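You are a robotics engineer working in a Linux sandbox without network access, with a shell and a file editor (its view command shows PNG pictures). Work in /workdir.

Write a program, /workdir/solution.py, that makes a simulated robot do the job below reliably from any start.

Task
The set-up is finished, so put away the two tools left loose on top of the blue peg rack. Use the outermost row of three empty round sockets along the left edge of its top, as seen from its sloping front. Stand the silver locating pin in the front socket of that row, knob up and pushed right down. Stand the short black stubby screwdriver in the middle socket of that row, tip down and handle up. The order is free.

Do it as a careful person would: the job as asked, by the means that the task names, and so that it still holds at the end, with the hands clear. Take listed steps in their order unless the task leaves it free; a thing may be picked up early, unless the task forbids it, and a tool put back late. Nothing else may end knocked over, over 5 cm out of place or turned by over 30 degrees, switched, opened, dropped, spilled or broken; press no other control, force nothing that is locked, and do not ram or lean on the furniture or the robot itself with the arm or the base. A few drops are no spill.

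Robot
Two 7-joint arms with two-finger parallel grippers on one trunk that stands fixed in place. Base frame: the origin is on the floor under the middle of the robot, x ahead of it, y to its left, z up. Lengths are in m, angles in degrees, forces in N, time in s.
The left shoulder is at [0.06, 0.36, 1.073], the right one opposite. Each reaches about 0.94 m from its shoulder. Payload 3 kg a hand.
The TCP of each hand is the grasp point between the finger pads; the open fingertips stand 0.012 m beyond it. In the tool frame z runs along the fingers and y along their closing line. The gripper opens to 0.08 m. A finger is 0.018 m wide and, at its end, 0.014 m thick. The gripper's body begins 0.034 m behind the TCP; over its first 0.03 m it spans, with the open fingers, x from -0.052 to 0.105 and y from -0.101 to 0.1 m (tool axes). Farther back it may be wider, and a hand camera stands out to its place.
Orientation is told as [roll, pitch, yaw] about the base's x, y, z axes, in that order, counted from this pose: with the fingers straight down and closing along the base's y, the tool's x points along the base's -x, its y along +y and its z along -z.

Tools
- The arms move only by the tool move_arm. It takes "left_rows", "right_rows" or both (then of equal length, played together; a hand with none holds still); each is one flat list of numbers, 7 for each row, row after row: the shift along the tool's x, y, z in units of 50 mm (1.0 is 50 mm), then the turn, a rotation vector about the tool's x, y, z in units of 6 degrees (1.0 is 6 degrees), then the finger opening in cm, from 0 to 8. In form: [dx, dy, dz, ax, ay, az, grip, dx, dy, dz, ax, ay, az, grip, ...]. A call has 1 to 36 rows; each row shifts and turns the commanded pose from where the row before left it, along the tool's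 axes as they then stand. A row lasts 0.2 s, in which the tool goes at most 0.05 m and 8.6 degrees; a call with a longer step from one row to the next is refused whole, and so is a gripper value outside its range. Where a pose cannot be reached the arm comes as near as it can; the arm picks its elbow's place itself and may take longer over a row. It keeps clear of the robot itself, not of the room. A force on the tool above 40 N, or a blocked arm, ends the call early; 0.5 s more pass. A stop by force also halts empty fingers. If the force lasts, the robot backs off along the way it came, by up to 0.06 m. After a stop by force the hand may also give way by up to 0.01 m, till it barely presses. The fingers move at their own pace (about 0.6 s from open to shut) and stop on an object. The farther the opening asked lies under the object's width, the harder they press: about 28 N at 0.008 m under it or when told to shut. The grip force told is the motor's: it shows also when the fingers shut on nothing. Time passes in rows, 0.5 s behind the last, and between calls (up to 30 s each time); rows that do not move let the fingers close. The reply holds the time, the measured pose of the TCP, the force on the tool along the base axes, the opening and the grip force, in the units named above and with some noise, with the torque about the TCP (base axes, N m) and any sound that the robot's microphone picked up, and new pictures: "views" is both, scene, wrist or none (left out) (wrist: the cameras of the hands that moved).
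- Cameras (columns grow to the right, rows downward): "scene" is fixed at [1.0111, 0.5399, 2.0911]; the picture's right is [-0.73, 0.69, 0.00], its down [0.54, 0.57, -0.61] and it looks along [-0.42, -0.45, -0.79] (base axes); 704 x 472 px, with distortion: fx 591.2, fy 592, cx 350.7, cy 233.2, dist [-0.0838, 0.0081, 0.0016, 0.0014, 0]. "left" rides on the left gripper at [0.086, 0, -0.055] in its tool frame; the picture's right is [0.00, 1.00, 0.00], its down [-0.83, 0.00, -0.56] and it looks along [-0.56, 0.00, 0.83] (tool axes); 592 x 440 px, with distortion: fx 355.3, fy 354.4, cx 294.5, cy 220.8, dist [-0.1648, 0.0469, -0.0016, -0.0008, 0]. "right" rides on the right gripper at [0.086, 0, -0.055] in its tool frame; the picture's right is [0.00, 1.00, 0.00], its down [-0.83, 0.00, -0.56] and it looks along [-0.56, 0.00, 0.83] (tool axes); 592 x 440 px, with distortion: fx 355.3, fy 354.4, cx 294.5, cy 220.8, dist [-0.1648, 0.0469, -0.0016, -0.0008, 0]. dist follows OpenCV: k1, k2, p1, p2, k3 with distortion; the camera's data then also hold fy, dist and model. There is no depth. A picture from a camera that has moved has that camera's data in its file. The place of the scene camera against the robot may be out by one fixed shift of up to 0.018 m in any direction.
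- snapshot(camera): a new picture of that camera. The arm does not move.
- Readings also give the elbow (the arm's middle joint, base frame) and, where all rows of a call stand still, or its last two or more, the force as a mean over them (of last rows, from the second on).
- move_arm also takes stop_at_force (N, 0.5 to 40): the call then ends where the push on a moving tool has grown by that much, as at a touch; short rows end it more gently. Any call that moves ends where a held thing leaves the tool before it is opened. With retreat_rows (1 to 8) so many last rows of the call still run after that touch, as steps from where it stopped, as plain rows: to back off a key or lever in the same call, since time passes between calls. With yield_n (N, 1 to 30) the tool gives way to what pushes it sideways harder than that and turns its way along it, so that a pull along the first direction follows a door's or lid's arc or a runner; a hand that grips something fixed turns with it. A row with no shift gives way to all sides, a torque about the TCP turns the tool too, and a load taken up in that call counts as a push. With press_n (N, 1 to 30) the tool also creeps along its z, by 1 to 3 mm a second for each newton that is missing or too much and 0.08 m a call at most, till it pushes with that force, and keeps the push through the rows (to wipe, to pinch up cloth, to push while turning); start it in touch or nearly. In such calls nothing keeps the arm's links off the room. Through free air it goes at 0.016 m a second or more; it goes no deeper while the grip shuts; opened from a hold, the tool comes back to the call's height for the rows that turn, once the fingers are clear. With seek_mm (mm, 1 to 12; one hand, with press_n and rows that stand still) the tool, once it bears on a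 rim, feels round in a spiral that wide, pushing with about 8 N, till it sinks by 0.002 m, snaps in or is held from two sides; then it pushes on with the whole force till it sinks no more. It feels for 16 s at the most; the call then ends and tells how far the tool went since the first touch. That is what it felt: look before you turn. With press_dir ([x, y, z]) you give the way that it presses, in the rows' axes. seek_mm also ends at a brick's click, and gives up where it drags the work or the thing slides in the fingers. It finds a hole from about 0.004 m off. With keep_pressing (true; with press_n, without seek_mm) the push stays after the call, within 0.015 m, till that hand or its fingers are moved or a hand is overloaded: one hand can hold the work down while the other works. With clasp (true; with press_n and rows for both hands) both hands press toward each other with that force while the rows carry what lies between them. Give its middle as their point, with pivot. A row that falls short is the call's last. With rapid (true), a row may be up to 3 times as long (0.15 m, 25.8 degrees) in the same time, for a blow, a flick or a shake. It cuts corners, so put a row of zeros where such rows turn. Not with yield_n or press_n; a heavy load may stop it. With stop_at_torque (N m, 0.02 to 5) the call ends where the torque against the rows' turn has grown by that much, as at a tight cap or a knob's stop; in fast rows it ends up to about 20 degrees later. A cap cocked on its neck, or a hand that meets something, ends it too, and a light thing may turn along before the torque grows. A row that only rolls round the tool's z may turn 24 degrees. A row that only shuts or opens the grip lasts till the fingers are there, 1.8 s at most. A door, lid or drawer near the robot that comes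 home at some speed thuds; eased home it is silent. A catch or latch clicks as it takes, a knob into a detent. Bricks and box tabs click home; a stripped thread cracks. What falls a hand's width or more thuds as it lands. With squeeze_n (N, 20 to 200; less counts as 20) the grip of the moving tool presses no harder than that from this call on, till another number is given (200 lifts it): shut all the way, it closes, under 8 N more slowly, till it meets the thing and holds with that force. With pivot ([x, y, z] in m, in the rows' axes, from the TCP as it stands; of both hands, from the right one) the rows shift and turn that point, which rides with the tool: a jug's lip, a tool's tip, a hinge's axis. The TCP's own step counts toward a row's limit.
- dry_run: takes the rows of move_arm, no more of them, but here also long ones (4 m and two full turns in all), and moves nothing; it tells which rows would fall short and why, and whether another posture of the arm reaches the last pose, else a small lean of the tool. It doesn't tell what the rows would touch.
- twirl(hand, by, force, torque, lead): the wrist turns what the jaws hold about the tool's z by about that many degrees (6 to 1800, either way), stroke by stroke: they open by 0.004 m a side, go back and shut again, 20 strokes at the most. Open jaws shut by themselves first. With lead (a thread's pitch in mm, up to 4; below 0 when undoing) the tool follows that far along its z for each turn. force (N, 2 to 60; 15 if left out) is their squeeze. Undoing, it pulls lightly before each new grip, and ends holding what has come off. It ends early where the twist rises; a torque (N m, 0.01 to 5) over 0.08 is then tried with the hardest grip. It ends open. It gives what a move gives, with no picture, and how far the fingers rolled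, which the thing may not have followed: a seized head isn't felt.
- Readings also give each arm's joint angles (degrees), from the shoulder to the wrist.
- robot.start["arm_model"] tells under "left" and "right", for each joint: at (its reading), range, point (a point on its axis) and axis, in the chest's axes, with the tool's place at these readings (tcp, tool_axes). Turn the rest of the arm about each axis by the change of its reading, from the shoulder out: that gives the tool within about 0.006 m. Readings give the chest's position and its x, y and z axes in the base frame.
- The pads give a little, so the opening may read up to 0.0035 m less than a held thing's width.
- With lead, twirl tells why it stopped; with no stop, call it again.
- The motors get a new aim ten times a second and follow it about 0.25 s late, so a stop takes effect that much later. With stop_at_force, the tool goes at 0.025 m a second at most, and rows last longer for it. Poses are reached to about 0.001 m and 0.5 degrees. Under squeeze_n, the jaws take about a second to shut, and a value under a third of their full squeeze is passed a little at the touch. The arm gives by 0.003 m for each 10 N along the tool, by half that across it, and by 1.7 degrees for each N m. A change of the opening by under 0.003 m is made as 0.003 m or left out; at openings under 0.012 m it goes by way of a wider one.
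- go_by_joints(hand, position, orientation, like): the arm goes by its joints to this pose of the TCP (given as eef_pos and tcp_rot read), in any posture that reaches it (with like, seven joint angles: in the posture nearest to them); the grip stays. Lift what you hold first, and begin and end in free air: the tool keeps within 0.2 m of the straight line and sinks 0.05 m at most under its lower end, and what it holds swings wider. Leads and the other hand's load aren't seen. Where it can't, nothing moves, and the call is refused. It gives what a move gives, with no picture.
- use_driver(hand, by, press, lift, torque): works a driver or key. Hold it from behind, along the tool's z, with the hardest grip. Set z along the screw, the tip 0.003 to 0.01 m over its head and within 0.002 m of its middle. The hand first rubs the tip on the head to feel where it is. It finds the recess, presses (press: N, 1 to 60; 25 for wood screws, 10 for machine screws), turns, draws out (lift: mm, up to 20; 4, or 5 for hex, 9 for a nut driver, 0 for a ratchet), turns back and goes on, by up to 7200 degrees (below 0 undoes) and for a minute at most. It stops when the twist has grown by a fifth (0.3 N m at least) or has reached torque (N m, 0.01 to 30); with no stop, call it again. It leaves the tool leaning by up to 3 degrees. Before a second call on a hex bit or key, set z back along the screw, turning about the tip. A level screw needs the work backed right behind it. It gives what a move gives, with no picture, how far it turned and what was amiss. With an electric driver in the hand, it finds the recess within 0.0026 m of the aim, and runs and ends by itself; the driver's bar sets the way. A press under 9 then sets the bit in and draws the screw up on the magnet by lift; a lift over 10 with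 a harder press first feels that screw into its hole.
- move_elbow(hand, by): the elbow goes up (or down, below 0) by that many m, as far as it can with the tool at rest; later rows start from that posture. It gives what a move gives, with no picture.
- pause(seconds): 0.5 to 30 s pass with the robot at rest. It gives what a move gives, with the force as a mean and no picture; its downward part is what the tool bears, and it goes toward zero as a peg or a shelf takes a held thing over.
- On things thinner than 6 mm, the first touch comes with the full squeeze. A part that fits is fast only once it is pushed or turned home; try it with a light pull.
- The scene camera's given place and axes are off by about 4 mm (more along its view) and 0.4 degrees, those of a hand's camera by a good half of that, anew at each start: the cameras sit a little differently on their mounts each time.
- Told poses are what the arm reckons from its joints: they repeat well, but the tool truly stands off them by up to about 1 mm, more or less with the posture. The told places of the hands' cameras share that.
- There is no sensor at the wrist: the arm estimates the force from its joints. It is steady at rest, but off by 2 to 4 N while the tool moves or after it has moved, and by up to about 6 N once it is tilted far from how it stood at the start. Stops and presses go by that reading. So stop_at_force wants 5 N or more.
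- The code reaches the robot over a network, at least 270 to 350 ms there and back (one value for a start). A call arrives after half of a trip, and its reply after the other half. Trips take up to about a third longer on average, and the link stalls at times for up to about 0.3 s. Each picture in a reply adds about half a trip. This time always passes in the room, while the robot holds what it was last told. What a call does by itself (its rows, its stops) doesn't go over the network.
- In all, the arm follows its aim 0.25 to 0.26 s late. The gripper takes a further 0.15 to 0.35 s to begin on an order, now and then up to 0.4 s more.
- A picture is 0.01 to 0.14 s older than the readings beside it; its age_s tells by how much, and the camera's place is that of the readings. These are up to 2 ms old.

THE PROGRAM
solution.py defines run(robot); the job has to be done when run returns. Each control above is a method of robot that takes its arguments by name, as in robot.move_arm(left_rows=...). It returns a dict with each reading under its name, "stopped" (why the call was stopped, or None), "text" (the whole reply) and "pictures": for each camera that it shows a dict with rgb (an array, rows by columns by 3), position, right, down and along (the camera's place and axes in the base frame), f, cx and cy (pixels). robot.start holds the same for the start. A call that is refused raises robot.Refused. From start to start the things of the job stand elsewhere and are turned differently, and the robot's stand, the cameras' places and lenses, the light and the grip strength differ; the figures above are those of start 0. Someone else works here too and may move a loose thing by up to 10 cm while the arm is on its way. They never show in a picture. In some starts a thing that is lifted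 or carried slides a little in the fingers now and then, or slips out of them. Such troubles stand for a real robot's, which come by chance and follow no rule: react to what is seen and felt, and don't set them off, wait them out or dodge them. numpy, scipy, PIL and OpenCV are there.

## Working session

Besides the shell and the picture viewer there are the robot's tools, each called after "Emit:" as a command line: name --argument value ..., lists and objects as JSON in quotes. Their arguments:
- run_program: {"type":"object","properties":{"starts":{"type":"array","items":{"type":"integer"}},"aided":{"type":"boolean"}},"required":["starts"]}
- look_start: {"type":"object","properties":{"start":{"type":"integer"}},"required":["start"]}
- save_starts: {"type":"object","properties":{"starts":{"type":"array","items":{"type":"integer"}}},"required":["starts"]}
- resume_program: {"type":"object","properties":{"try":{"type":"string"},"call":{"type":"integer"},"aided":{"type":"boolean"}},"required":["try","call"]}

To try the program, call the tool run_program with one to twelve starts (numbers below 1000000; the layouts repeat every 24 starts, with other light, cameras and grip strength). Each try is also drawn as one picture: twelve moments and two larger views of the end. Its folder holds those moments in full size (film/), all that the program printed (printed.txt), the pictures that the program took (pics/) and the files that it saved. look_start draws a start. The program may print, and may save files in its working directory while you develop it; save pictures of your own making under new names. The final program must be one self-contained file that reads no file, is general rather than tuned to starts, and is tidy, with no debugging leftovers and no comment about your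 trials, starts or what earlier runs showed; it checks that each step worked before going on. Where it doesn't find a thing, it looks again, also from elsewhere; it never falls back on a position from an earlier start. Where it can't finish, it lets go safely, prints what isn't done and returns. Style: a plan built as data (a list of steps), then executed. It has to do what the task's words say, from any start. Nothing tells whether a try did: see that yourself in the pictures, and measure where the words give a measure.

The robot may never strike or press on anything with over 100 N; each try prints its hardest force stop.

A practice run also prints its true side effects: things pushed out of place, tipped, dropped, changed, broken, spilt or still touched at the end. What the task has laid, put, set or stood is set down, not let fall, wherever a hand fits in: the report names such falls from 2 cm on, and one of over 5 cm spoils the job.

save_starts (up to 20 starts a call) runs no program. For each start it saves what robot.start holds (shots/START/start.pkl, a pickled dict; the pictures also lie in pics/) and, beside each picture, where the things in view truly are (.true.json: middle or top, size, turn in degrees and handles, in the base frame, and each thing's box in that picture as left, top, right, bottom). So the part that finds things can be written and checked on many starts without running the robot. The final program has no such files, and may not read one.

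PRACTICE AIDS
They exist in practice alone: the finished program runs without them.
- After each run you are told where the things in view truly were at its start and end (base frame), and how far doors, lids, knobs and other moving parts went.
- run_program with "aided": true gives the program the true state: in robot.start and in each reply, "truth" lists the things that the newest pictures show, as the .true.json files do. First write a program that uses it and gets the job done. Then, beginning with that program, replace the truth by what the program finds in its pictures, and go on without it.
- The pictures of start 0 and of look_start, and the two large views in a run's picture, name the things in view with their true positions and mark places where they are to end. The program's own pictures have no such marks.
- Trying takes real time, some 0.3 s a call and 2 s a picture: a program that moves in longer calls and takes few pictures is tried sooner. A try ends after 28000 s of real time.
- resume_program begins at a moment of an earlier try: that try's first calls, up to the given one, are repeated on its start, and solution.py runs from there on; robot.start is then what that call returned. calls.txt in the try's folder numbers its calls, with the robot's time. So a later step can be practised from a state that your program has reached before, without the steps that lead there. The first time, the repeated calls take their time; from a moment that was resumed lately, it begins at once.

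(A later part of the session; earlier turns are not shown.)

View /workdir/m_scene0.png

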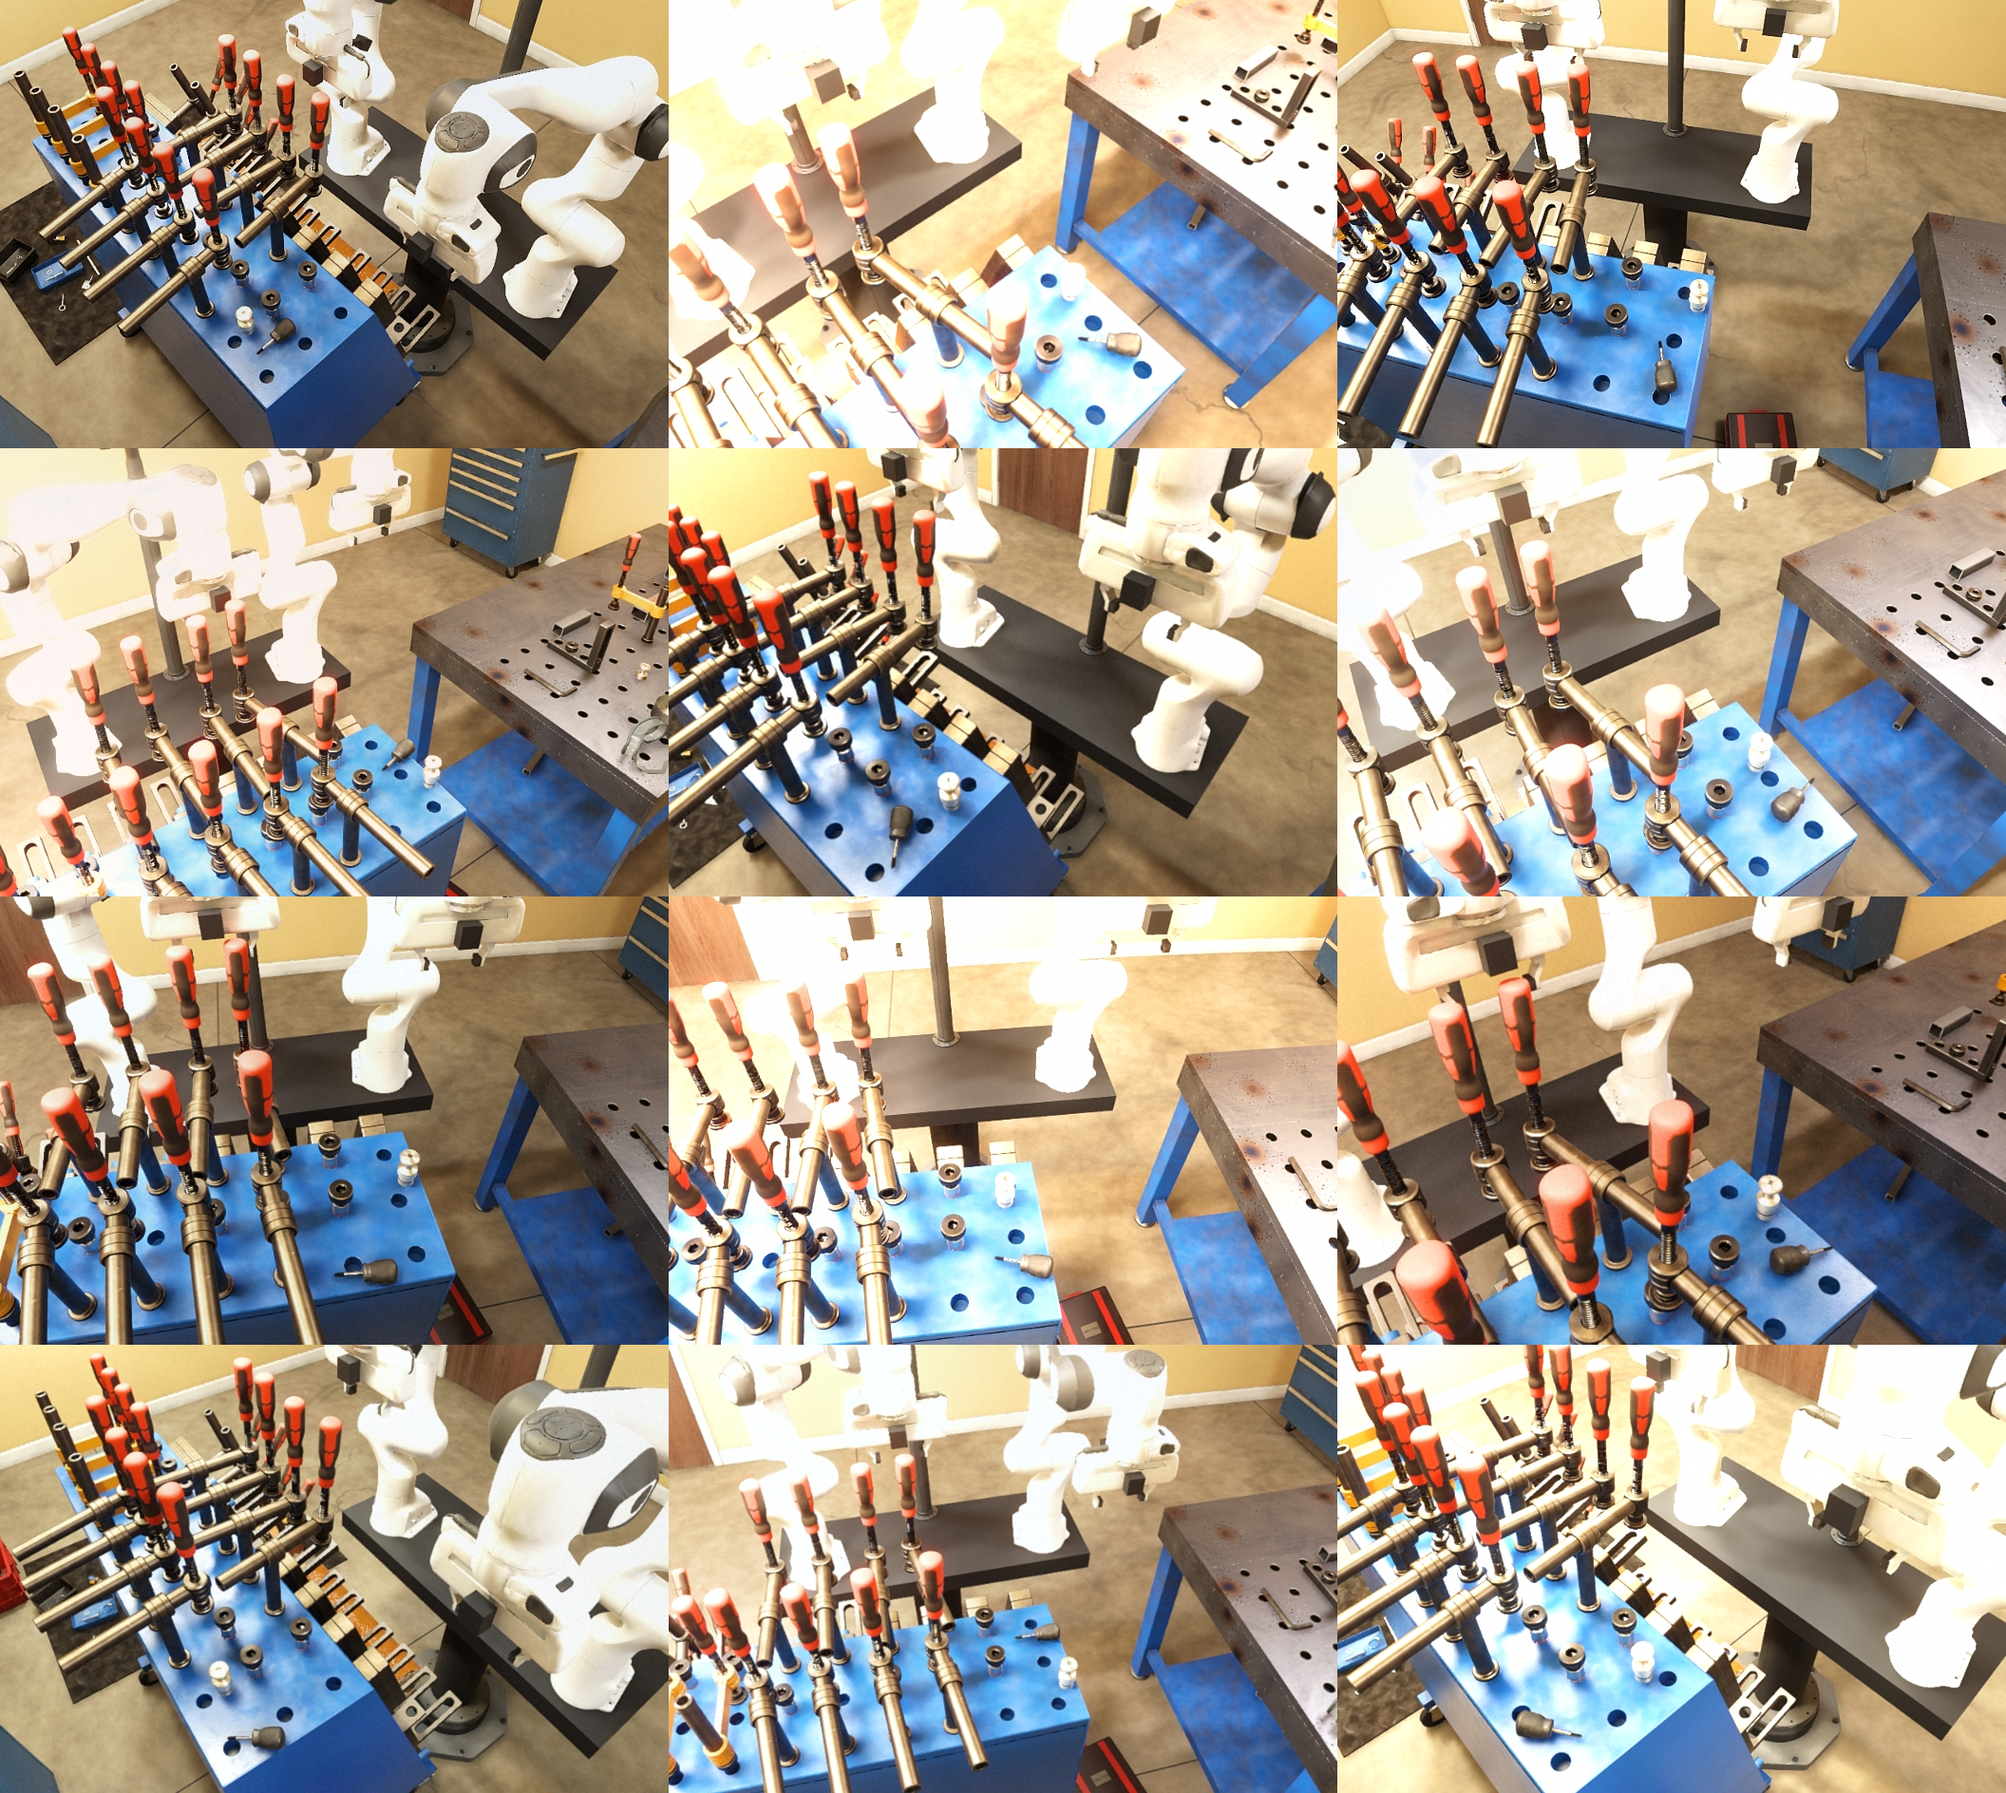

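View /workdir/m_left0.png

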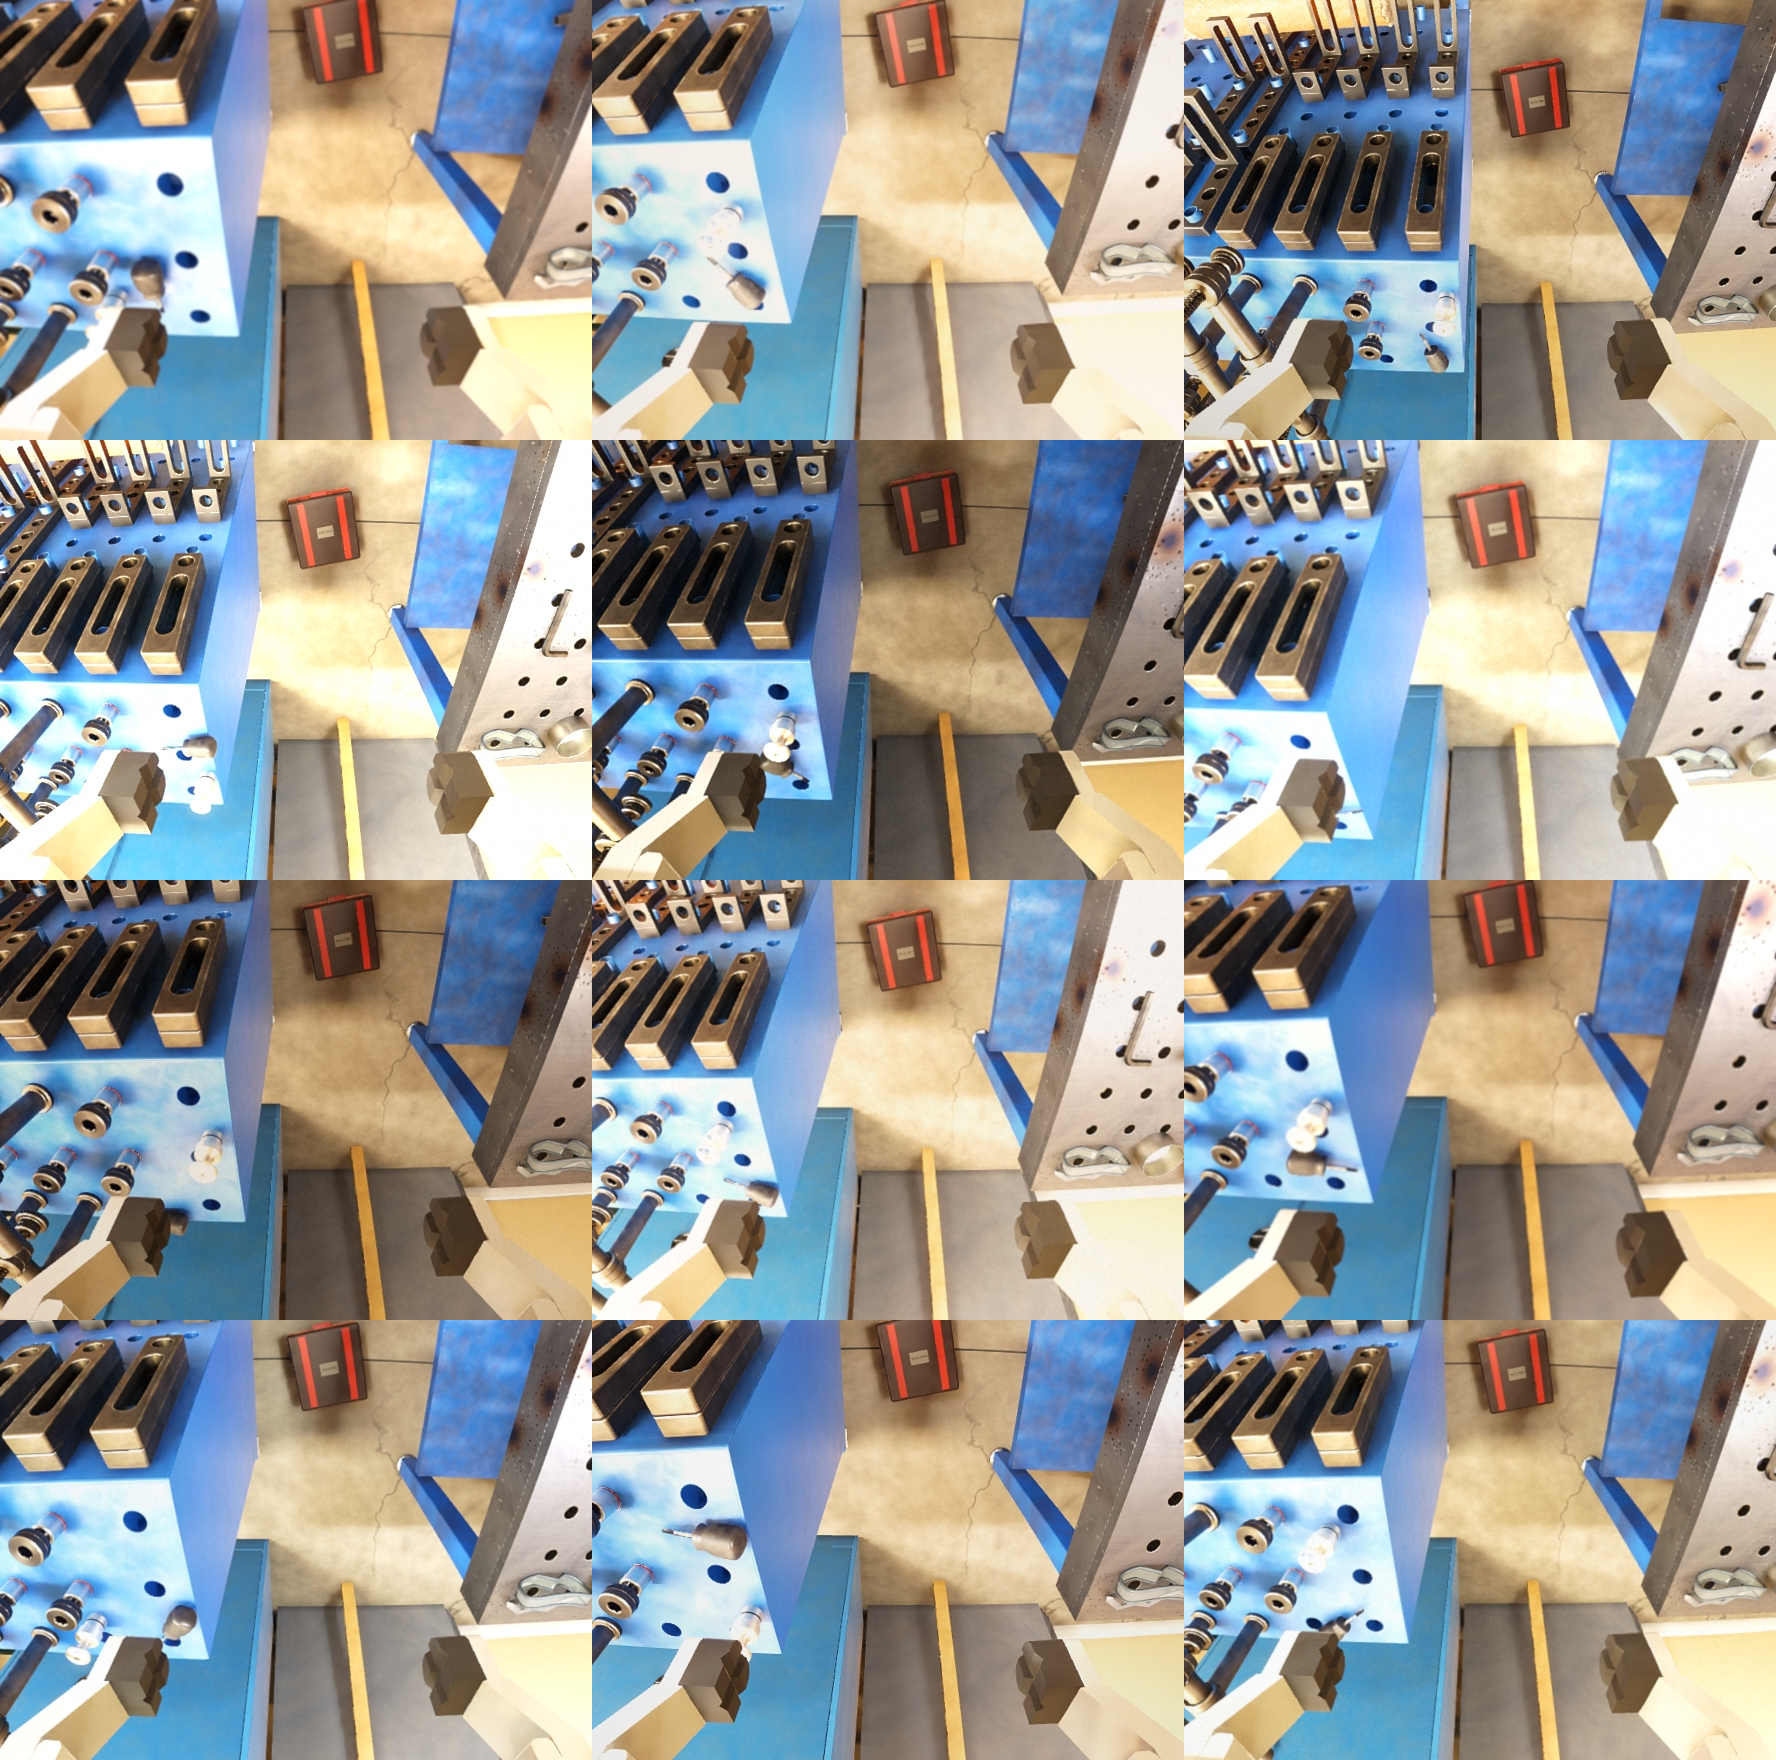

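```bash
cd /workdir; cat > tab2.py <<'E'
import pickle, json, numpy as np
from collections import defaultdict
D=defaultdict(list)
for i in range(24):
    T=[]
    for c in ['scene','left','right']:
        T+=json.load(open(f'shots/{i}/pics/000_{c}.true.json'))['things']
    f=[t for t in T if t['name']=='front end socket'][0]['top']; f=np.array([f[0],f[1],1.05])
    p=[t for t in T if 'pin' in t['name']][0]; s=[t for t in T if 'stubby' in t['name']][0]
    print(i,f[:2],'pin',np.round(np.array(p['centre'])-f,3)[:2],'sd',np.round(np.array(s['centre'])-f,3)[:2],'handle',np.round(np.array(s['handles'][0])-f,3)[:2],s['yaw'])
    for t in T:
        if 'clamp' in t['name']:
            D[(t['name'],tuple(np.round(np.array(t['centre'])-f,2)))].append(i)
for k in sorted(D): print(k[0],[float(x) for x in k[1]],len(set(D[k])))
E
python3 tab2.py
```

```text
0 [0.601 0.15 ] pin [ 0.163 -0.104] sd [ 0.139 -0.045] handle [ 0.113 -0.045] 0.0
1 [0.651 0.1  ] pin [0.04  0.009] sd [ 0.141 -0.011] handle [0.161 0.006] -141.0
2 [0.701 0.2  ] pin [0.024 0.028] sd [ 0.153 -0.007] handle [0.177 0.002] -158.0
3 [0.701 0.15 ] pin [0.152 0.032] sd [0.066 0.016] handle [0.061 0.041] -77.0
4 [0.601 0.2  ] pin [0.045 0.005] sd [ 0.143 -0.01 ] handle [ 0.123 -0.026] 38.0
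5 [0.701 0.1  ] pin [ 0.07  -0.002] sd [0.149 0.008] handle [ 0.155 -0.017] 103.0
6 [0.601 0.2  ] pin [0.063 0.022] sd [ 0.222 -0.086] handle [ 0.226 -0.061] -99.0
7 [0.651 0.1  ] pin [ 0.031 -0.01 ] sd [0.154 0.004] handle [0.163 0.028] -111.0
8 [0.601 0.15 ] pin [0.063 0.015] sd [ 0.151 -0.002] handle [ 0.144 -0.027] 73.0
9 [0.651 0.15 ] pin [ 0.16  -0.099] sd [0.162 0.014] handle [0.141 0.029] -37.0
10 [0.651 0.15 ] pin [0.161 0.027] sd [0.04  0.003] handle [0.042 0.029] -95.0
11 [0.651 0.15 ] pin [ 0.024 -0.028] sd [ 0.186 -0.045] handle [ 0.202 -0.065] 128.0
12 [0.601 0.2  ] pin [ 0.106 -0.042] sd [0.219 0.018] handle [ 0.223 -0.008] 99.0
13 [0.651 0.15 ] pin [0.043 0.028] sd [ 0.165 -0.015] handle [0.172 0.01 ] -106.0
14 [0.601 0.15 ] pin [0.103 0.031] sd [ 0.16  -0.081] handle [ 0.159 -0.107] 87.0
15 [0.651 0.15 ] pin [0.068 0.01 ] sd [ 0.157 -0.004] handle [ 0.151 -0.029] 77.0
16 [0.601 0.2  ] pin [ 0.227 -0.006] sd [ 0.035 -0.016] handle [0.049 0.006] -123.0
17 [0.651 0.2  ] pin [0.032 0.009] sd [ 0.189 -0.011] handle [ 0.2   -0.035] 114.0
18 [0.701 0.2  ] pin [ 0.046 -0.042] sd [ 0.156 -0.003] handle [ 0.163 -0.028] 106.0
19 [0.651 0.1  ] pin [0.035 0.028] sd [ 0.055 -0.039] handle [ 0.029 -0.036] -8.0
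20 [0.701 0.2  ] pin [0.054 0.025] sd [0.155 0.003] handle [ 0.177 -0.012] 146.0
21 [0.651 0.05 ] pin [ 0.075 -0.045] sd [0.168 0.012] handle [ 0.181 -0.01 ] 120.0
22 [0.651 0.15 ] pin [0.05  0.021] sd [ 0.19  -0.058] handle [ 0.165 -0.05 ] -17.0
23 [0.701 0.15 ] pin [0.097 0.034] sd [ 0.163 -0.005] handle [ 0.168 -0.031] 100.0
black tube clamp [-0.01, -0.2, 0.07] 1
black tube clamp arm [-0.01, -0.2, 0.15] 22
black tube clamp arm [0.01, -0.3, 0.15] 23
black tube clamp head [-0.13, -0.5, 0.15] 3
black tube clamp head [-0.13, -0.4, 0.15] 24
black tube clamp head [-0.13, -0.22, 0.14] 24
black tube clamp head [-0.12, -0.3, 0.15] 24
black tube clamp pad [-0.13, -0.4, 0.1] 24
black tube clamp pad [-0.13, -0.22, 0.1] 24
black tube clamp pad [-0.12, -0.3, 0.11] 24
black tube clamp screw [-0.14, -0.22, 0.28] 24
black tube clamp screw [-0.13, -0.49, 0.28] 23
black tube clamp screw [-0.13, -0.4, 0.28] 24
black tube clamp screw [-0.13, -0.3, 0.28] 24
```

```bash
cd /workdir; cat > solution.py <<'E'
import numpy as np, pickle
from scipy.spatial.transform import Rotation as Rot
R0=np.diag([-1.,1,-1])
def rot_of(rpy): return Rot.from_euler('xyz',rpy,degrees=True).as_matrix()@R0
def run(robot):
    st={'r':robot.start}
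    def go(p,R,grip=8,views=None):
        r=st['r']; p0=np.array(r['left_eef_pos']); Ra=rot_of(r['left_tcp_rot'])
        rv=Rot.from_matrix(Ra.T@R).as_rotvec(); d=np.array(p)-p0
        n=int(max(1,np.ceil(np.linalg.norm(d)/0.03),np.ceil(np.degrees(np.linalg.norm(rv))/7)))
        rows=[]
        for i in range(n):
            Ri=Ra@Rot.from_rotvec(rv*i/n).as_matrix()
            rows+=list(Ri.T@d/n/0.05)+list(np.degrees(rv)/n/6)+[grip]
        rows+=[0,0,0,0,0,0,grip]
        r=robot.move_arm(left_rows=[float(x) for x in rows],views=views or 'none'); st['r']=r
        print(np.round(p,4),r['left_eef_pos'],r['left_tcp_rot'],r['stopped'],r['left_joint angles'],r['left_ft_force'])
        return r
    f=np.array([t for t in robot.start['truth'] if t['name']=='front end socket'][0]['top']); f[2]=1.05
    r=go(f+[0.1,0.08,0.25],rot_of([0,0,0]),views='both'); print(r['text']); print(r.keys())
    go(f+[0.15,0.04,0.2],rot_of([0,20,0]),views='both')
    go(f+[0.15,0.02,0.15],rot_of([0,0,0]),views='both')
    go(f+[0.12,0.1,0.18],rot_of([0,0,-90]),views='both')
    go(f+[0.12,0.12,0.15],rot_of([0,-30,-90]),views='both')
    go(f+[0.12,0.2,0.1],rot_of([0,-45,-90]),views='both')
    r=go(f+[0.10,0.13,0.03],rot_of([0,-45,-90]),views='both')
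    try:
        d=robot.dry_run(left_rows=[0,0,20,0,0,0,8]); print(d)
        d=robot.dry_run(left_rows=[0,0,-1,0,0,0,8]); print(d)
    except Exception as e: print(e)
    go(f+[0.12,0.25,0.1],rot_of([0,-70,-90]),views='both')
    go(f+[0.12,0.25,0.2],rot_of([0,-70,-90]),views='both')
E
```

```text
(no output)
```

Emit:
run_program --starts '[4]' --aided true

```text
start 4: the program ran to its end; ended at 23 s after 11 calls; force stops 0; side effects: none; picture: runs/003_start4/film.png
truly, at the start (base frame, m): aluminium locating pin middle [0.646, 0.205, 1.084], turned 153.0 degrees; front end socket top [0.601, 0.2, 1.024], turned -90.0 degrees; stubby screwdriver middle [0.744, 0.19, 1.066], turned 38.0 degrees; centre end socket top [0.701, 0.2, 1.024], turned -90.0 degrees; black tube clamp screw middle [0.474, -0.095, 1.334], turned to 0.0 degrees (shut -360.0, open 4860.0); black tube clamp screw middle [0.459, -0.016, 1.33], turned to 0.0 degrees (shut -540.0, open 4680.0); black tube clamp screw middle [0.467, -0.205, 1.331], turned to 0.0 degrees (shut -630.0, open 4590.0); black tube clamp head middle [0.478, -0.098, 1.197], turned to -0.0 degrees (shut -169.0, open 171.0); black tube clamp head middle [0.467, -0.023, 1.194], turned to -0.0 degrees (shut -166.0, open 174.0); black tube clamp screw middle [0.468, -0.291, 1.329], turned to 0.0 degrees (shut -810.0, open 4410.0); black tube clamp head middle [0.472, -0.204, 1.196], turned to 0.0 degrees (shut -170.0, open 170.0); black tube clamp pad middle [0.48, -0.099, 1.158], slid to 0.0 (shut -0.005, open 0.054); black tube clamp pad middle [0.47, -0.025, 1.154], slid to 0.0 (shut -0.007, open 0.053); black tube clamp pad middle [0.474, -0.204, 1.155], slid to 0.0 (shut -0.008,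 open 0.052); black tube clamp arm middle [0.607, -0.1, 1.201], slid to 0.0 (shut -0.073, open 0.097); black tube clamp arm middle [0.594, -0.001, 1.201], slid to 0.0 (shut -0.083, open 0.087)
truly, at the end (base frame, m): aluminium locating pin middle [0.646, 0.205, 1.084], turned 153.0 degrees; front end socket top [0.601, 0.2, 1.024], turned -90.0 degrees; stubby screwdriver middle [0.744, 0.19, 1.066], turned 38.0 degrees; centre end socket top [0.701, 0.2, 1.024], turned -90.0 degrees; black tube clamp screw middle [0.474, -0.095, 1.334], turned to 0.0 degrees (shut -360.0, open 4860.0); black tube clamp screw middle [0.459, -0.016, 1.33], turned to 0.0 degrees (shut -540.0, open 4680.0); black tube clamp screw middle [0.467, -0.205, 1.331], turned to 0.0 degrees (shut -630.0, open 4590.0); black tube clamp head middle [0.478, -0.098, 1.197], turned to -0.0 degrees (shut -169.0, open 171.0); black tube clamp head middle [0.467, -0.023, 1.194], turned to -0.0 degrees (shut -166.0, open 174.0); black tube clamp screw middle [0.468, -0.291, 1.329], turned to 0.0 degrees (shut -810.0, open 4410.0); black tube clamp head middle [0.472, -0.204, 1.196], turned to 0.0 degrees (shut -170.0, open 170.0); black tube clamp pad middle [0.48, -0.099, 1.158], slid to 0.0 (shut -0.005, open 0.054); black tube clamp pad middle [0.47, -0.025, 1.154], slid to 0.0 (shut -0.007, open 0.053); black tube clamp pad middle [0.474, -0.204, 1.155], slid to 0.0 (shut -0.008, open 0.052); black tube clamp arm middle [0.607, -0.1, 1.201], slid to 0.0 (shut -0.073, open 0.097); black tube clamp arm middle [0.594, -0.001, 1.201], slid to 0.0 (shut -0.083, open 0.087)
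truly, parts that move: black tube clamp screw turns from -360 (shut) to 4860 (open) degrees: 0 at the start, 0 to 0 on the way, 0 at the end; black tube clamp screw turns from -540 (shut) to 4680 (open) degrees: 0 at the start, 0 to 0 on the way, 0 at the end; black tube clamp screw turns from -630 (shut) to 4590 (open) degrees: 0 at the start, 0 to 0 on the way, 0 at the end; black tube clamp head turns from -169 (shut) to 171 (open) degrees: -0 at the start, -0 to -0 on the way, -0 at the end; black tube clamp head turns from -166 (shut) to 174 (open) degrees: -0 at the start, -0 to -0 on the way, -0 at the end; black tube clamp screw turns from -810 (shut) to 4410 (open) degrees: 0 at the start, 0 to 0 on the way, 0 at the end; black tube clamp head turns from -170 (shut) to 170 (open) degrees: 0 at the start, 0 to 0 on the way, 0 at the end; black tube clamp pad slides from -5 (shut) to 54 (open) mm: 0 at the start, 0 to 0 on the way, 0 at the end
, -0.02, -1.0], 'pivot': [0.48, -0.099, 1.149], 'now': 0.0, 'shut_open': [-360.0, 4860.0]}, {'name': 'black tube clamp screw', 'centre': [0.459, -0.016, 1.33], 'handles': [[0.456, -0.014, 1.373]], 'moves': 'turns', 'axis': [0.06, -0.05, -1.0], 'pivot': [0.471, -0.026, 1.144], 'now': 0.0, 'shut_open': [-540.0, 4680.0]}, {'name': 'black tube clamp screw', 'centre': [0.467, -0.205, 1.331], 'handles': [[0.466, -0.205, 1.375]], 'moves': 'turns', 'axis': [0.04, 0.01, -1.0], 'pivot': [0.474, -0.204, 1.145], 'now': 0.0, 'shut_open': [-630.0, 4590.0]}, {'name': 'black tube clamp head', 'centre': [0.478, -0.098, 1.197], 'moves': 'turns', 'axis': [1.0, -0.01, 0.03], 'pivot': [0.478, -0.098, 1.197], 'now': -0.0, 'shut_open': [-169.0, 171.0]}, {'name': 'black tube clamp head', 'centre': [0.467, -0.023, 1.194], 'moves': 'turns', 'axis':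 [0.98, 0.17, 0.05], 'pivot': [0.467, -0.023, 1.194], 'now': -0.0, 'shut_open': [-166.0, 174.0]}, {'name': 'black tube clamp screw', 'centre': [0.468, -0.291, 1.329], 'handles': [[0.466, -0.29, 1.373]], 'moves': 'turns', 'axis': [0.03, -0.04, -1.0], 'pivot': [0.474, -0.299, 1.143], 'now': 0.0, 'shut_open': [-810.0, 4410.0]}, {'name': 'locking bolt head', 'centre': [0.701, 0.1, 1.097], 'handles': [[0.701, 0.1, 1.101]], 'moves': 'turns', 'axis': [0.0, 0.0, -1.0], 'pivot': [0.701, 0.1, 1.078], 'now': -0.0, 'shut_open': [0.0, 360.0]}, {'name': 'locking bolt', 'centre': [0.701, 0.1, 1.051], 'size': [0.027, 0.027, 0.054], 'yaw': -60.0, 'tilt': 0, 'foot_top_z': [1.024, 1.078]}, {'name': 'black tube clamp head', 'centre': [0.472, -0.204, 1.196], 'moves': 'turns', 'axis': [1.0, 0.03, 0.04], 'pivot': [0.472, -0.204, 1.196], 'now': 0.0, 'shut_open': [-170.0, 170.0]}, {'name': 'black tube clamp pad', 'centre': [0.48, -0.099, 1.158], 'moves': 'slides', 'axis': [0.03, -0.02, -1.0], 'now': 0.0, 'shut_open': [-0.005, 0.054]}, {'name': 'locking bolt head', 'centre': [0.601, 0.1, 1.097], 'handles': [[0.601, 0.1, 1.101]], 'moves': 'turns', 'axis': [0.0, 0.0, -1.0], 'pivot': [0.601, 0.1, 1.078], 'now': -0.0, 'shut_open': [0.0, 360.0]}, {'name': 'locking bolt', 'centre': [0.601, 0.1, 1.051], 'size': [0.027, 0.027, 0.054], 'yaw': -60.0, 'tilt': 0, 'foot_top_z': [1.024, 1.078]}], 'pictures': {}}
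[0.721 0.45  1.15 ] [0.7203, 0.4506, 1.1491] [-0.3, -70.1, -89.7] None [-37.8, 36.3, 19.1, 72.0, 53.5, 101.3, -112.1] [2.2, -2.8, -0.7]
[0.721 0.45  1.25 ] [0.7212, 0.45, 1.2507] [-0.4, -70.0, -89.6] None [-37.9, 36.5, 21.0, 59.1, 55.4, 107.3, -100.5] [2.7, -2.3, -0.2]
```

```bash
cd /workdir; ls runs/003_start4 runs/003_start4/pics | head -80; cat runs/003_start4/calls.txt | cut -c1-200; cut -c1-700 runs/003_start4/printed.txt | grep -v "^truth"
```

```text
runs/003_start4:
calls.txt
film
film.png
pics
printed.txt
solution.py

runs/003_start4/pics:
000_left.json
000_left.png
000_right.json
000_right.png
000_scene.json
000_scene.png
001_left.json
001_left.png
001_scene.json
001_scene.png
002_left.json
002_left.png
002_scene.json
002_scene.png
003_left.json
003_left.png
003_scene.json
003_scene.png
004_left.json
004_left.png
004_scene.json
004_scene.png
005_left.json
005_left.png
005_scene.json
005_scene.png
006_left.json
006_left.png
006_scene.json
006_scene.png
007_left.json
007_left.png
007_scene.json
007_scene.png
010_left.json
010_left.png
010_scene.json
010_scene.png
011_left.json
011_left.png
011_scene.json
011_scene.png
1 3.2 s move_arm
2 4.9 s move_arm
3 7.1 s move_arm
4 11.0 s move_arm
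5 13.3 s move_arm
6 15.4 s move_arm
7 17.5 s move_arm
8 18.1 s dry_run
9 18.4 s dry_run
10 20.6 s move_arm
11 22.8 s move_arm
[0.701 0.28  1.3  ] [0.7007, 0.2803, 1.2997] [0.1, 0.0, 0.0] None [4.7, 25.5, 4.0, 48.7, -1.9, 105.8, 7.9] [0.5, 0.5, -0.1]
time_s: 3.2
left_eef_pos: [0.7007, 0.2803, 1.2997]
left_tcp_rot: [0.1, 0.0, 0.0]
left_ft_force: [0.5, 0.5, -0.1]
left_wrist_torque: [-0.2, 0.01, -0.08]
left_gripper_width: 0.0799
left_gripper_force: 0.0
left_joint angles: [4.7, 25.5, 4.0, 48.7, -1.9, 105.8, 7.9]
left_elbow: [0.2689, 0.3369, 1.323]
right_eef_pos: [0.4017, -0.0879, 1.396]
right_tcp_rot: [0.0, 0.1, -0.1]
right_ft_force: [-1.1, 0.8, 0.5]
right_wrist_torque: [-0.26, -0.04, 0.14]
right_gripper_width: 0.0799
right_gripper_force: 0.0
right_joint angles: [24.2, -12.6, 11.4, 83.1, 2.7, 109.3, 36.4]
right_elbow: [0.0628, -0.3409, 1.399]
left joints allow a turn about the tool's z of: [220.0, -110.0]
chest position: [-0.0, -0.0001, 1.0731]
chest axes: [[1.0, -0.0001, 0.0001], [0.0001, 1.0, 0.0], [-0.0001, 0.0, 1.0]]
dict_keys(['stopped', 'text', 'time_s', 'left_eef_pos', 'left_tcp_rot', 'left_ft_force', 'left_wrist_torque', 'left_gripper_width', 'left_gripper_force', 'left_joint angles', 'left_elbow', 'right_eef_pos', 'right_tcp_rot', 'right_ft_force', 'right_wrist_torque', 'right_gripper_width', 'right_gripper_force', 'right_joint angles', 'right_elbow', "left joints allow a turn about the tool's z of", 'chest position', 'chest axes', 'truth', 'pictures'])
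[0.751 0.24  1.25 ] [0.7084, 0.2748, 1.2919] [0.1, 2.9, 0.0] None [6.0, 39.3, 4.1, 25.6, -2.5, 118.0, 8.2] [2.1, -2.2, 0.5]
[0.751 0.22  1.2  ] [0.7503, 0.2196, 1.1999] [-0.3, 0.3, 0.1] None [8.9, 33.2, 4.3, 52.0, -2.0, 95.1, 12.5] [0.9, -2.6, 0.3]
[0.721 0.3   1.23 ] [0.7209, 0.3005, 1.23] [0.2, 0.1, -90.0] None [-4.7, 22.7, 13.9, 64.7, -5.5, 93.0, -82.1] [0.3, -2.1, 0.3]
[0.721 0.32  1.2  ] [0.7204, 0.3202, 1.1999] [0.1, -29.9, -90.2] None [-18.5, 20.6, 16.9, 76.3, 24.1, 85.8, -94.8] [-0.3, -2.5, -0.3]
[0.721 0.4   1.15 ] [0.7211, 0.3999, 1.1499] [-0.1, -45.2, -89.9] None [-28.2, 25.8, 16.4, 78.5, 36.7, 88.8, -107.5] [1.5, -2.3, -1.2]
[0.701 0.33  1.08 ] [0.7014, 0.3299, 1.0803] [0.0, -44.6, -90.1] None [-24.6, 20.8, 18.4, 95.7, 39.3, 75.1, -111.2] [2.5, -2.4, -0.1]
{'stopped': None, 'text': 'left hand would fall short: row 1 (row 1: joint 2 at its end (1 is at the shoulder); short by 0.351 m and 0.0 degrees; no clear posture reaches the last pose from here)', 'left hand would fall short': 'row 1 (row 1: joint 2 at its end (1 is at the shoulder); short by 0.351 m and 0.0 degrees; no clear posture reaches the last pose from here)', 'truth': [{'name': 'aluminium locating pin', 'centre': [0.646, 0.205, 1.084], 'size': [0.033, 0.033, 0.068], 'yaw': 153.0, 'tilt': 0, 'foot_top_z': [1.05, 1.118]}, {'name': 'front end socket', 'top': [0.601, 0.2, 1.024], 'size': [0.029, 0.029], 'yaw': -90.0}, {'name': 'stubby screwdriver', 'centre': [0.744, 0.19, 1.066], 'size
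{'stopped': None, 'text': 'every row is in reach', 'every row is in reach': '', 'truth': [{'name': 'aluminium locating pin', 'centre': [0.646, 0.205, 1.084], 'size': [0.033, 0.033, 0.068], 'yaw': 153.0, 'tilt': 0, 'foot_top_z': [1.05, 1.118]}, {'name': 'front end socket', 'top': [0.601, 0.2, 1.024], 'size': [0.029, 0.029], 'yaw': -90.0}, {'name': 'stubby screwdriver', 'centre': [0.744, 0.19, 1.066], 'size': [0.095, 0.036, 0.033], 'yaw': 38.0, 'tilt': 0, 'foot_top_z': [1.05, 1.083], 'handles': [[0.724, 0.174, 1.066]]}, {'name': 'centre end socket', 'top': [0.701, 0.2, 1.024], 'size': [0.029, 0.029], 'yaw': -90.0}, {'name': 'black tube clamp screw', 'centre': [0.474, -0.095, 1.334], 'handles':
[0.721 0.45  1.15 ] [0.7203, 0.4506, 1.1491] [-0.3, -70.1, -89.7] None [-37.8, 36.3, 19.1, 72.0, 53.5, 101.3, -112.1] [2.2, -2.8, -0.7]
[0.721 0.45  1.25 ] [0.7212, 0.45, 1.2507] [-0.4, -70.0, -89.6] None [-37.9, 36.5, 21.0, 59.1, 55.4, 107.3, -100.5] [2.7, -2.3, -0.2]
```

```bash
cd /workdir; cat > mont.py <<'E'
import sys
from PIL import Image, ImageDraw
def mont(files,out,cols=3,scale=1.0):
    ims=[Image.open(f).convert('RGB') for f in files]
    w=int(max(i.size[0] for i in ims)*scale); h=int(max(i.size[1] for i in ims)*scale)
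    M=Image.new('RGB',(w*cols,h*((len(ims)+cols-1)//cols)))
    for j,im in enumerate(ims):
        im=im.resize((int(im.size[0]*scale),int(im.size[1]*scale)),Image.LANCZOS)
        ImageDraw.Draw(im).text((3,3),'/'.join(files[j].split('/')[-3:]),fill=(255,0,255))
        M.paste(im,((j%cols)*w,(j//cols)*h))
    M.save(out)
if __name__=='__main__':
    mont(sys.argv[4:],sys.argv[1],int(sys.argv[2]),float(sys.argv[3]))
E
python3 mont.py m.png 3 1 $(ls runs/003_start4/pics/*left.png | tail -9)
```

```text
(no output)
```

View /workdir/m.png

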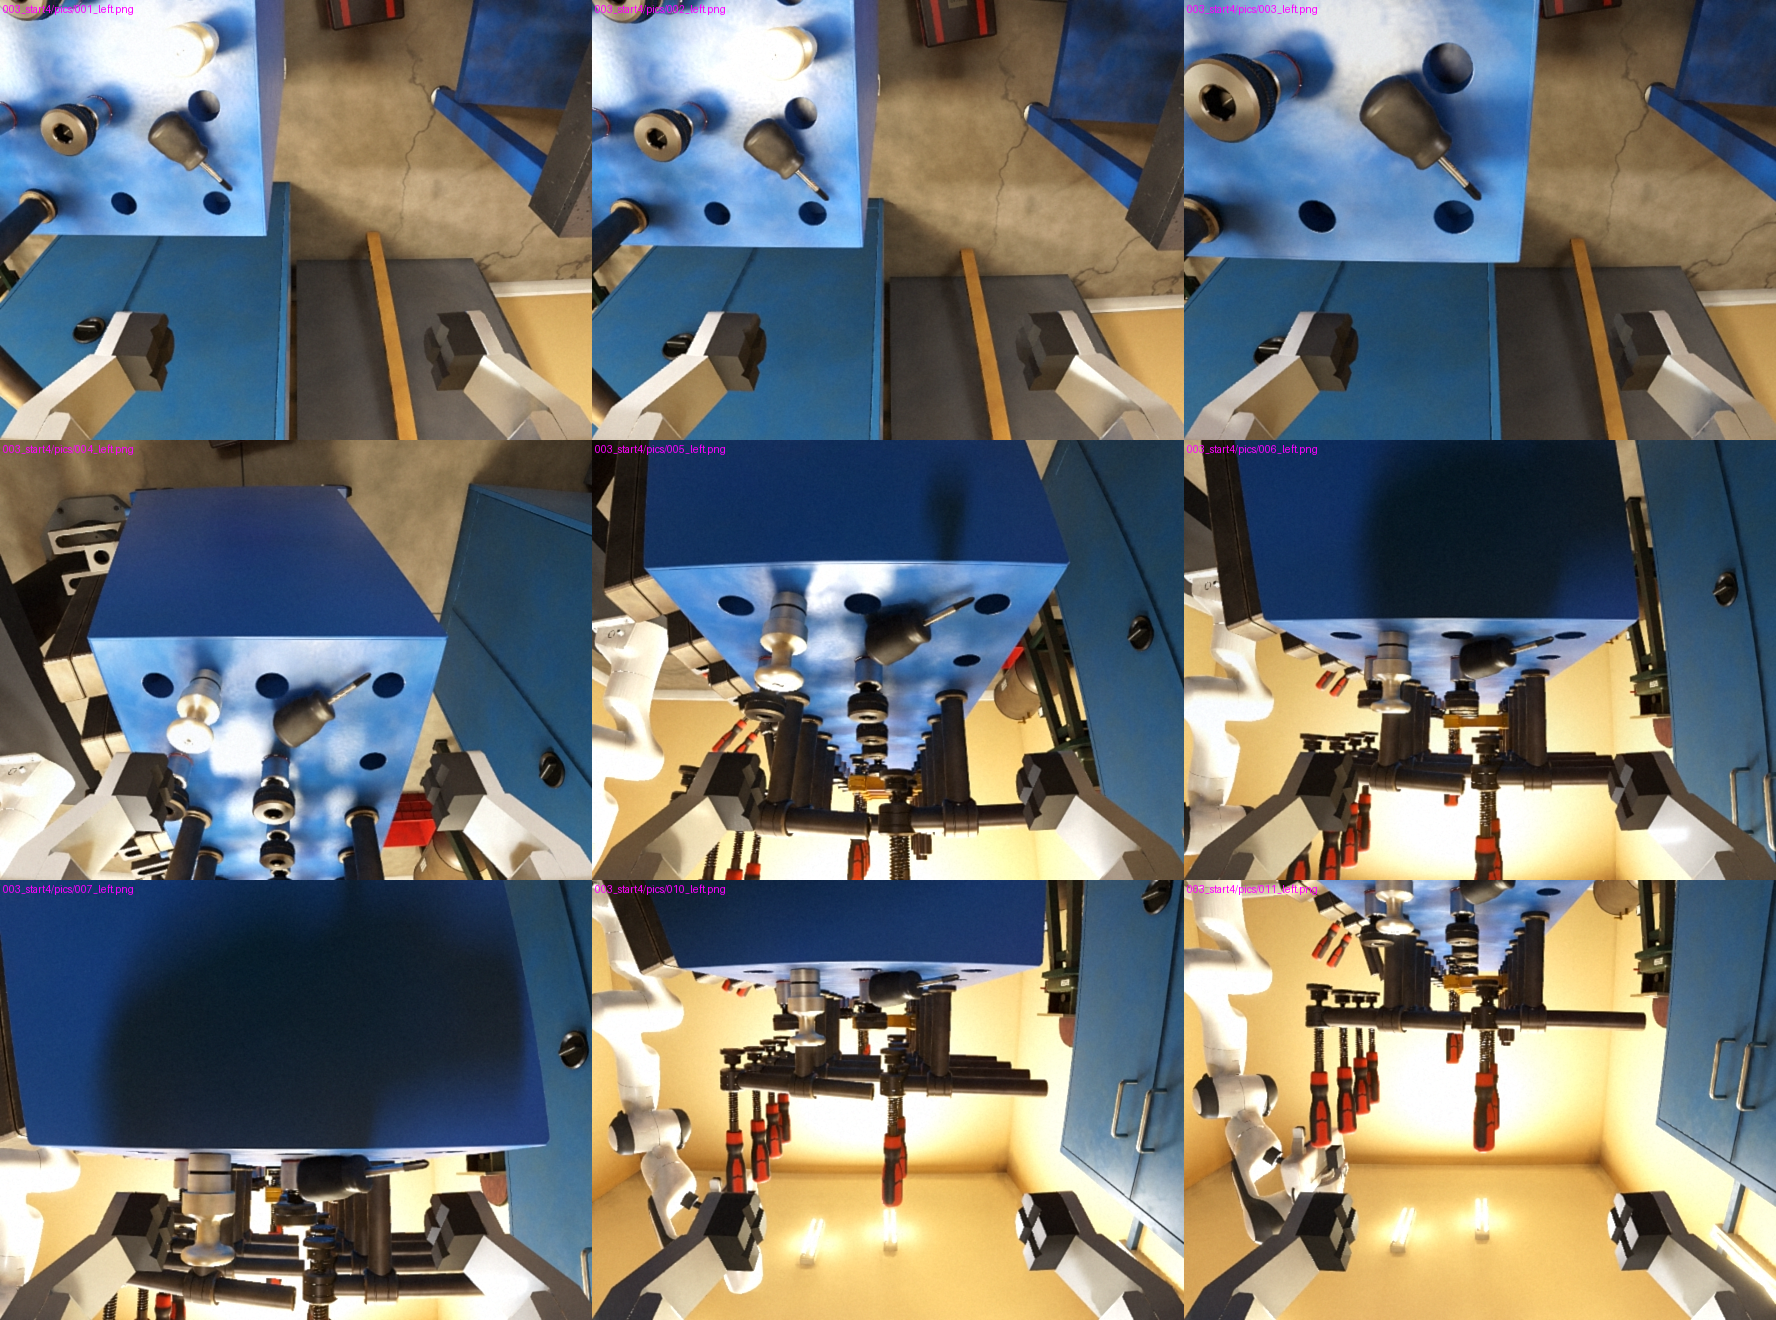

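```bash
cd /workdir; python3 mont.py m.png 3 0.9 runs/003_start4/pics/00[3-7]_scene.png runs/003_start4/pics/010_scene.png
cat > cam.py <<'E'
import json, numpy as np, cv2
from PIL import Image
def load(path):
    d=json.load(open(path.replace('.png','.json'))); d['rgb']=np.array(Image.open(path).convert('RGB')); return d
def KD(p): return np.array([[p['f'],0,p['cx']],[0,p['fy'],p['cy']],[0,0,1.]]),np.array(p['dist'],float)
def RM(p):
    M=np.array([p['right'],p['down'],p['along']],float); u,_,v=np.linalg.svd(M); return u@v
def proj(p,X):
    X=np.asarray(X,float); c=(X-np.array(p['position']))@RM(p).T
    x=c[...,0]/c[...,2]; y=c[...,1]/c[...,2]; k1,k2,p1,p2,k3=p['dist']; r=x*x+y*y
    g=1+k1*r+k2*r*r+k3*r**3
    return np.stack([p['f']*(x*g+2*p1*x*y+p2*(r+2*x*x))+p['cx'],p['fy']*(y*g+p1*(r+2*y*y)+2*p2*x*y)+p['cy']],-1)
def ray(p,uv):
    K,D=KD(p); n=cv2.undistortPointsIter(np.array(uv,float).reshape(-1,1,2),K,D,None,None,(3,30,1e-9)).reshape(-1,2)
    return np.c_[n,np.ones(len(n))]@RM(p)
def tri(pairs):
    A=np.zeros((3,3));b=np.zeros(3)
    for p,uv in pairs:
        d=ray(p,uv)[0]; d/=np.linalg.norm(d); P=np.eye(3)-np.outer(d,d); A+=P;b+=P@np.array(p['position'])
    return np.linalg.solve(A,b)
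def plane(p,o,u,v,nu,nv,res):
    a,b=np.meshgrid(np.arange(nu)*res,np.arange(nv)*res)
    X=np.array(o)+a[...,None]*np.array(u)+b[...,None]*np.array(v)
    m=proj(p,X).astype(np.float32)
    return cv2.remap(p['rgb'],m[...,0],m[...,1],cv2.INTER_CUBIC)
def grid(im,step):
    im=im.copy()
    for i in range(0,im.shape[0],step): im[i,::3]=(0,255,0)
    for i in range(0,im.shape[1],step): im[::3,i]=(0,255,0)
    return im
E
python3 -c "
from cam import *
p=load('runs/003_start4/pics/007_left.png')
a=grid(plane(p,[0.646-0.03,0.205,1.13],[1,0,0],[0,0,-1],600,900,0.0001),100)
p=load('runs/003_start4/pics/003_left.png')
d=np.array([np.cos(np.radians(38)),np.sin(np.radians(38)),0]);n=np.array([-d[1],d[0],0])
b=grid(plane(p,np.array([0.744,0.19,1.066])-0.06*d-0.03*n,n,d,500,1000,0.00012)[:,:],10000)
b=grid(plane(p,np.array([0.744,0.19,1.066])-0.05*d-0.03*n,n,d,600,1000,0.0001),100)
a=np.vstack([a,np.zeros((100,600,3),np.uint8)])
g=lambda x:(255*(x/255.)**0.7).astype(np.uint8)
Image.fromarray(g(np.hstack([a,b]))).save('z.png')
"
```

```text
(no output)
```

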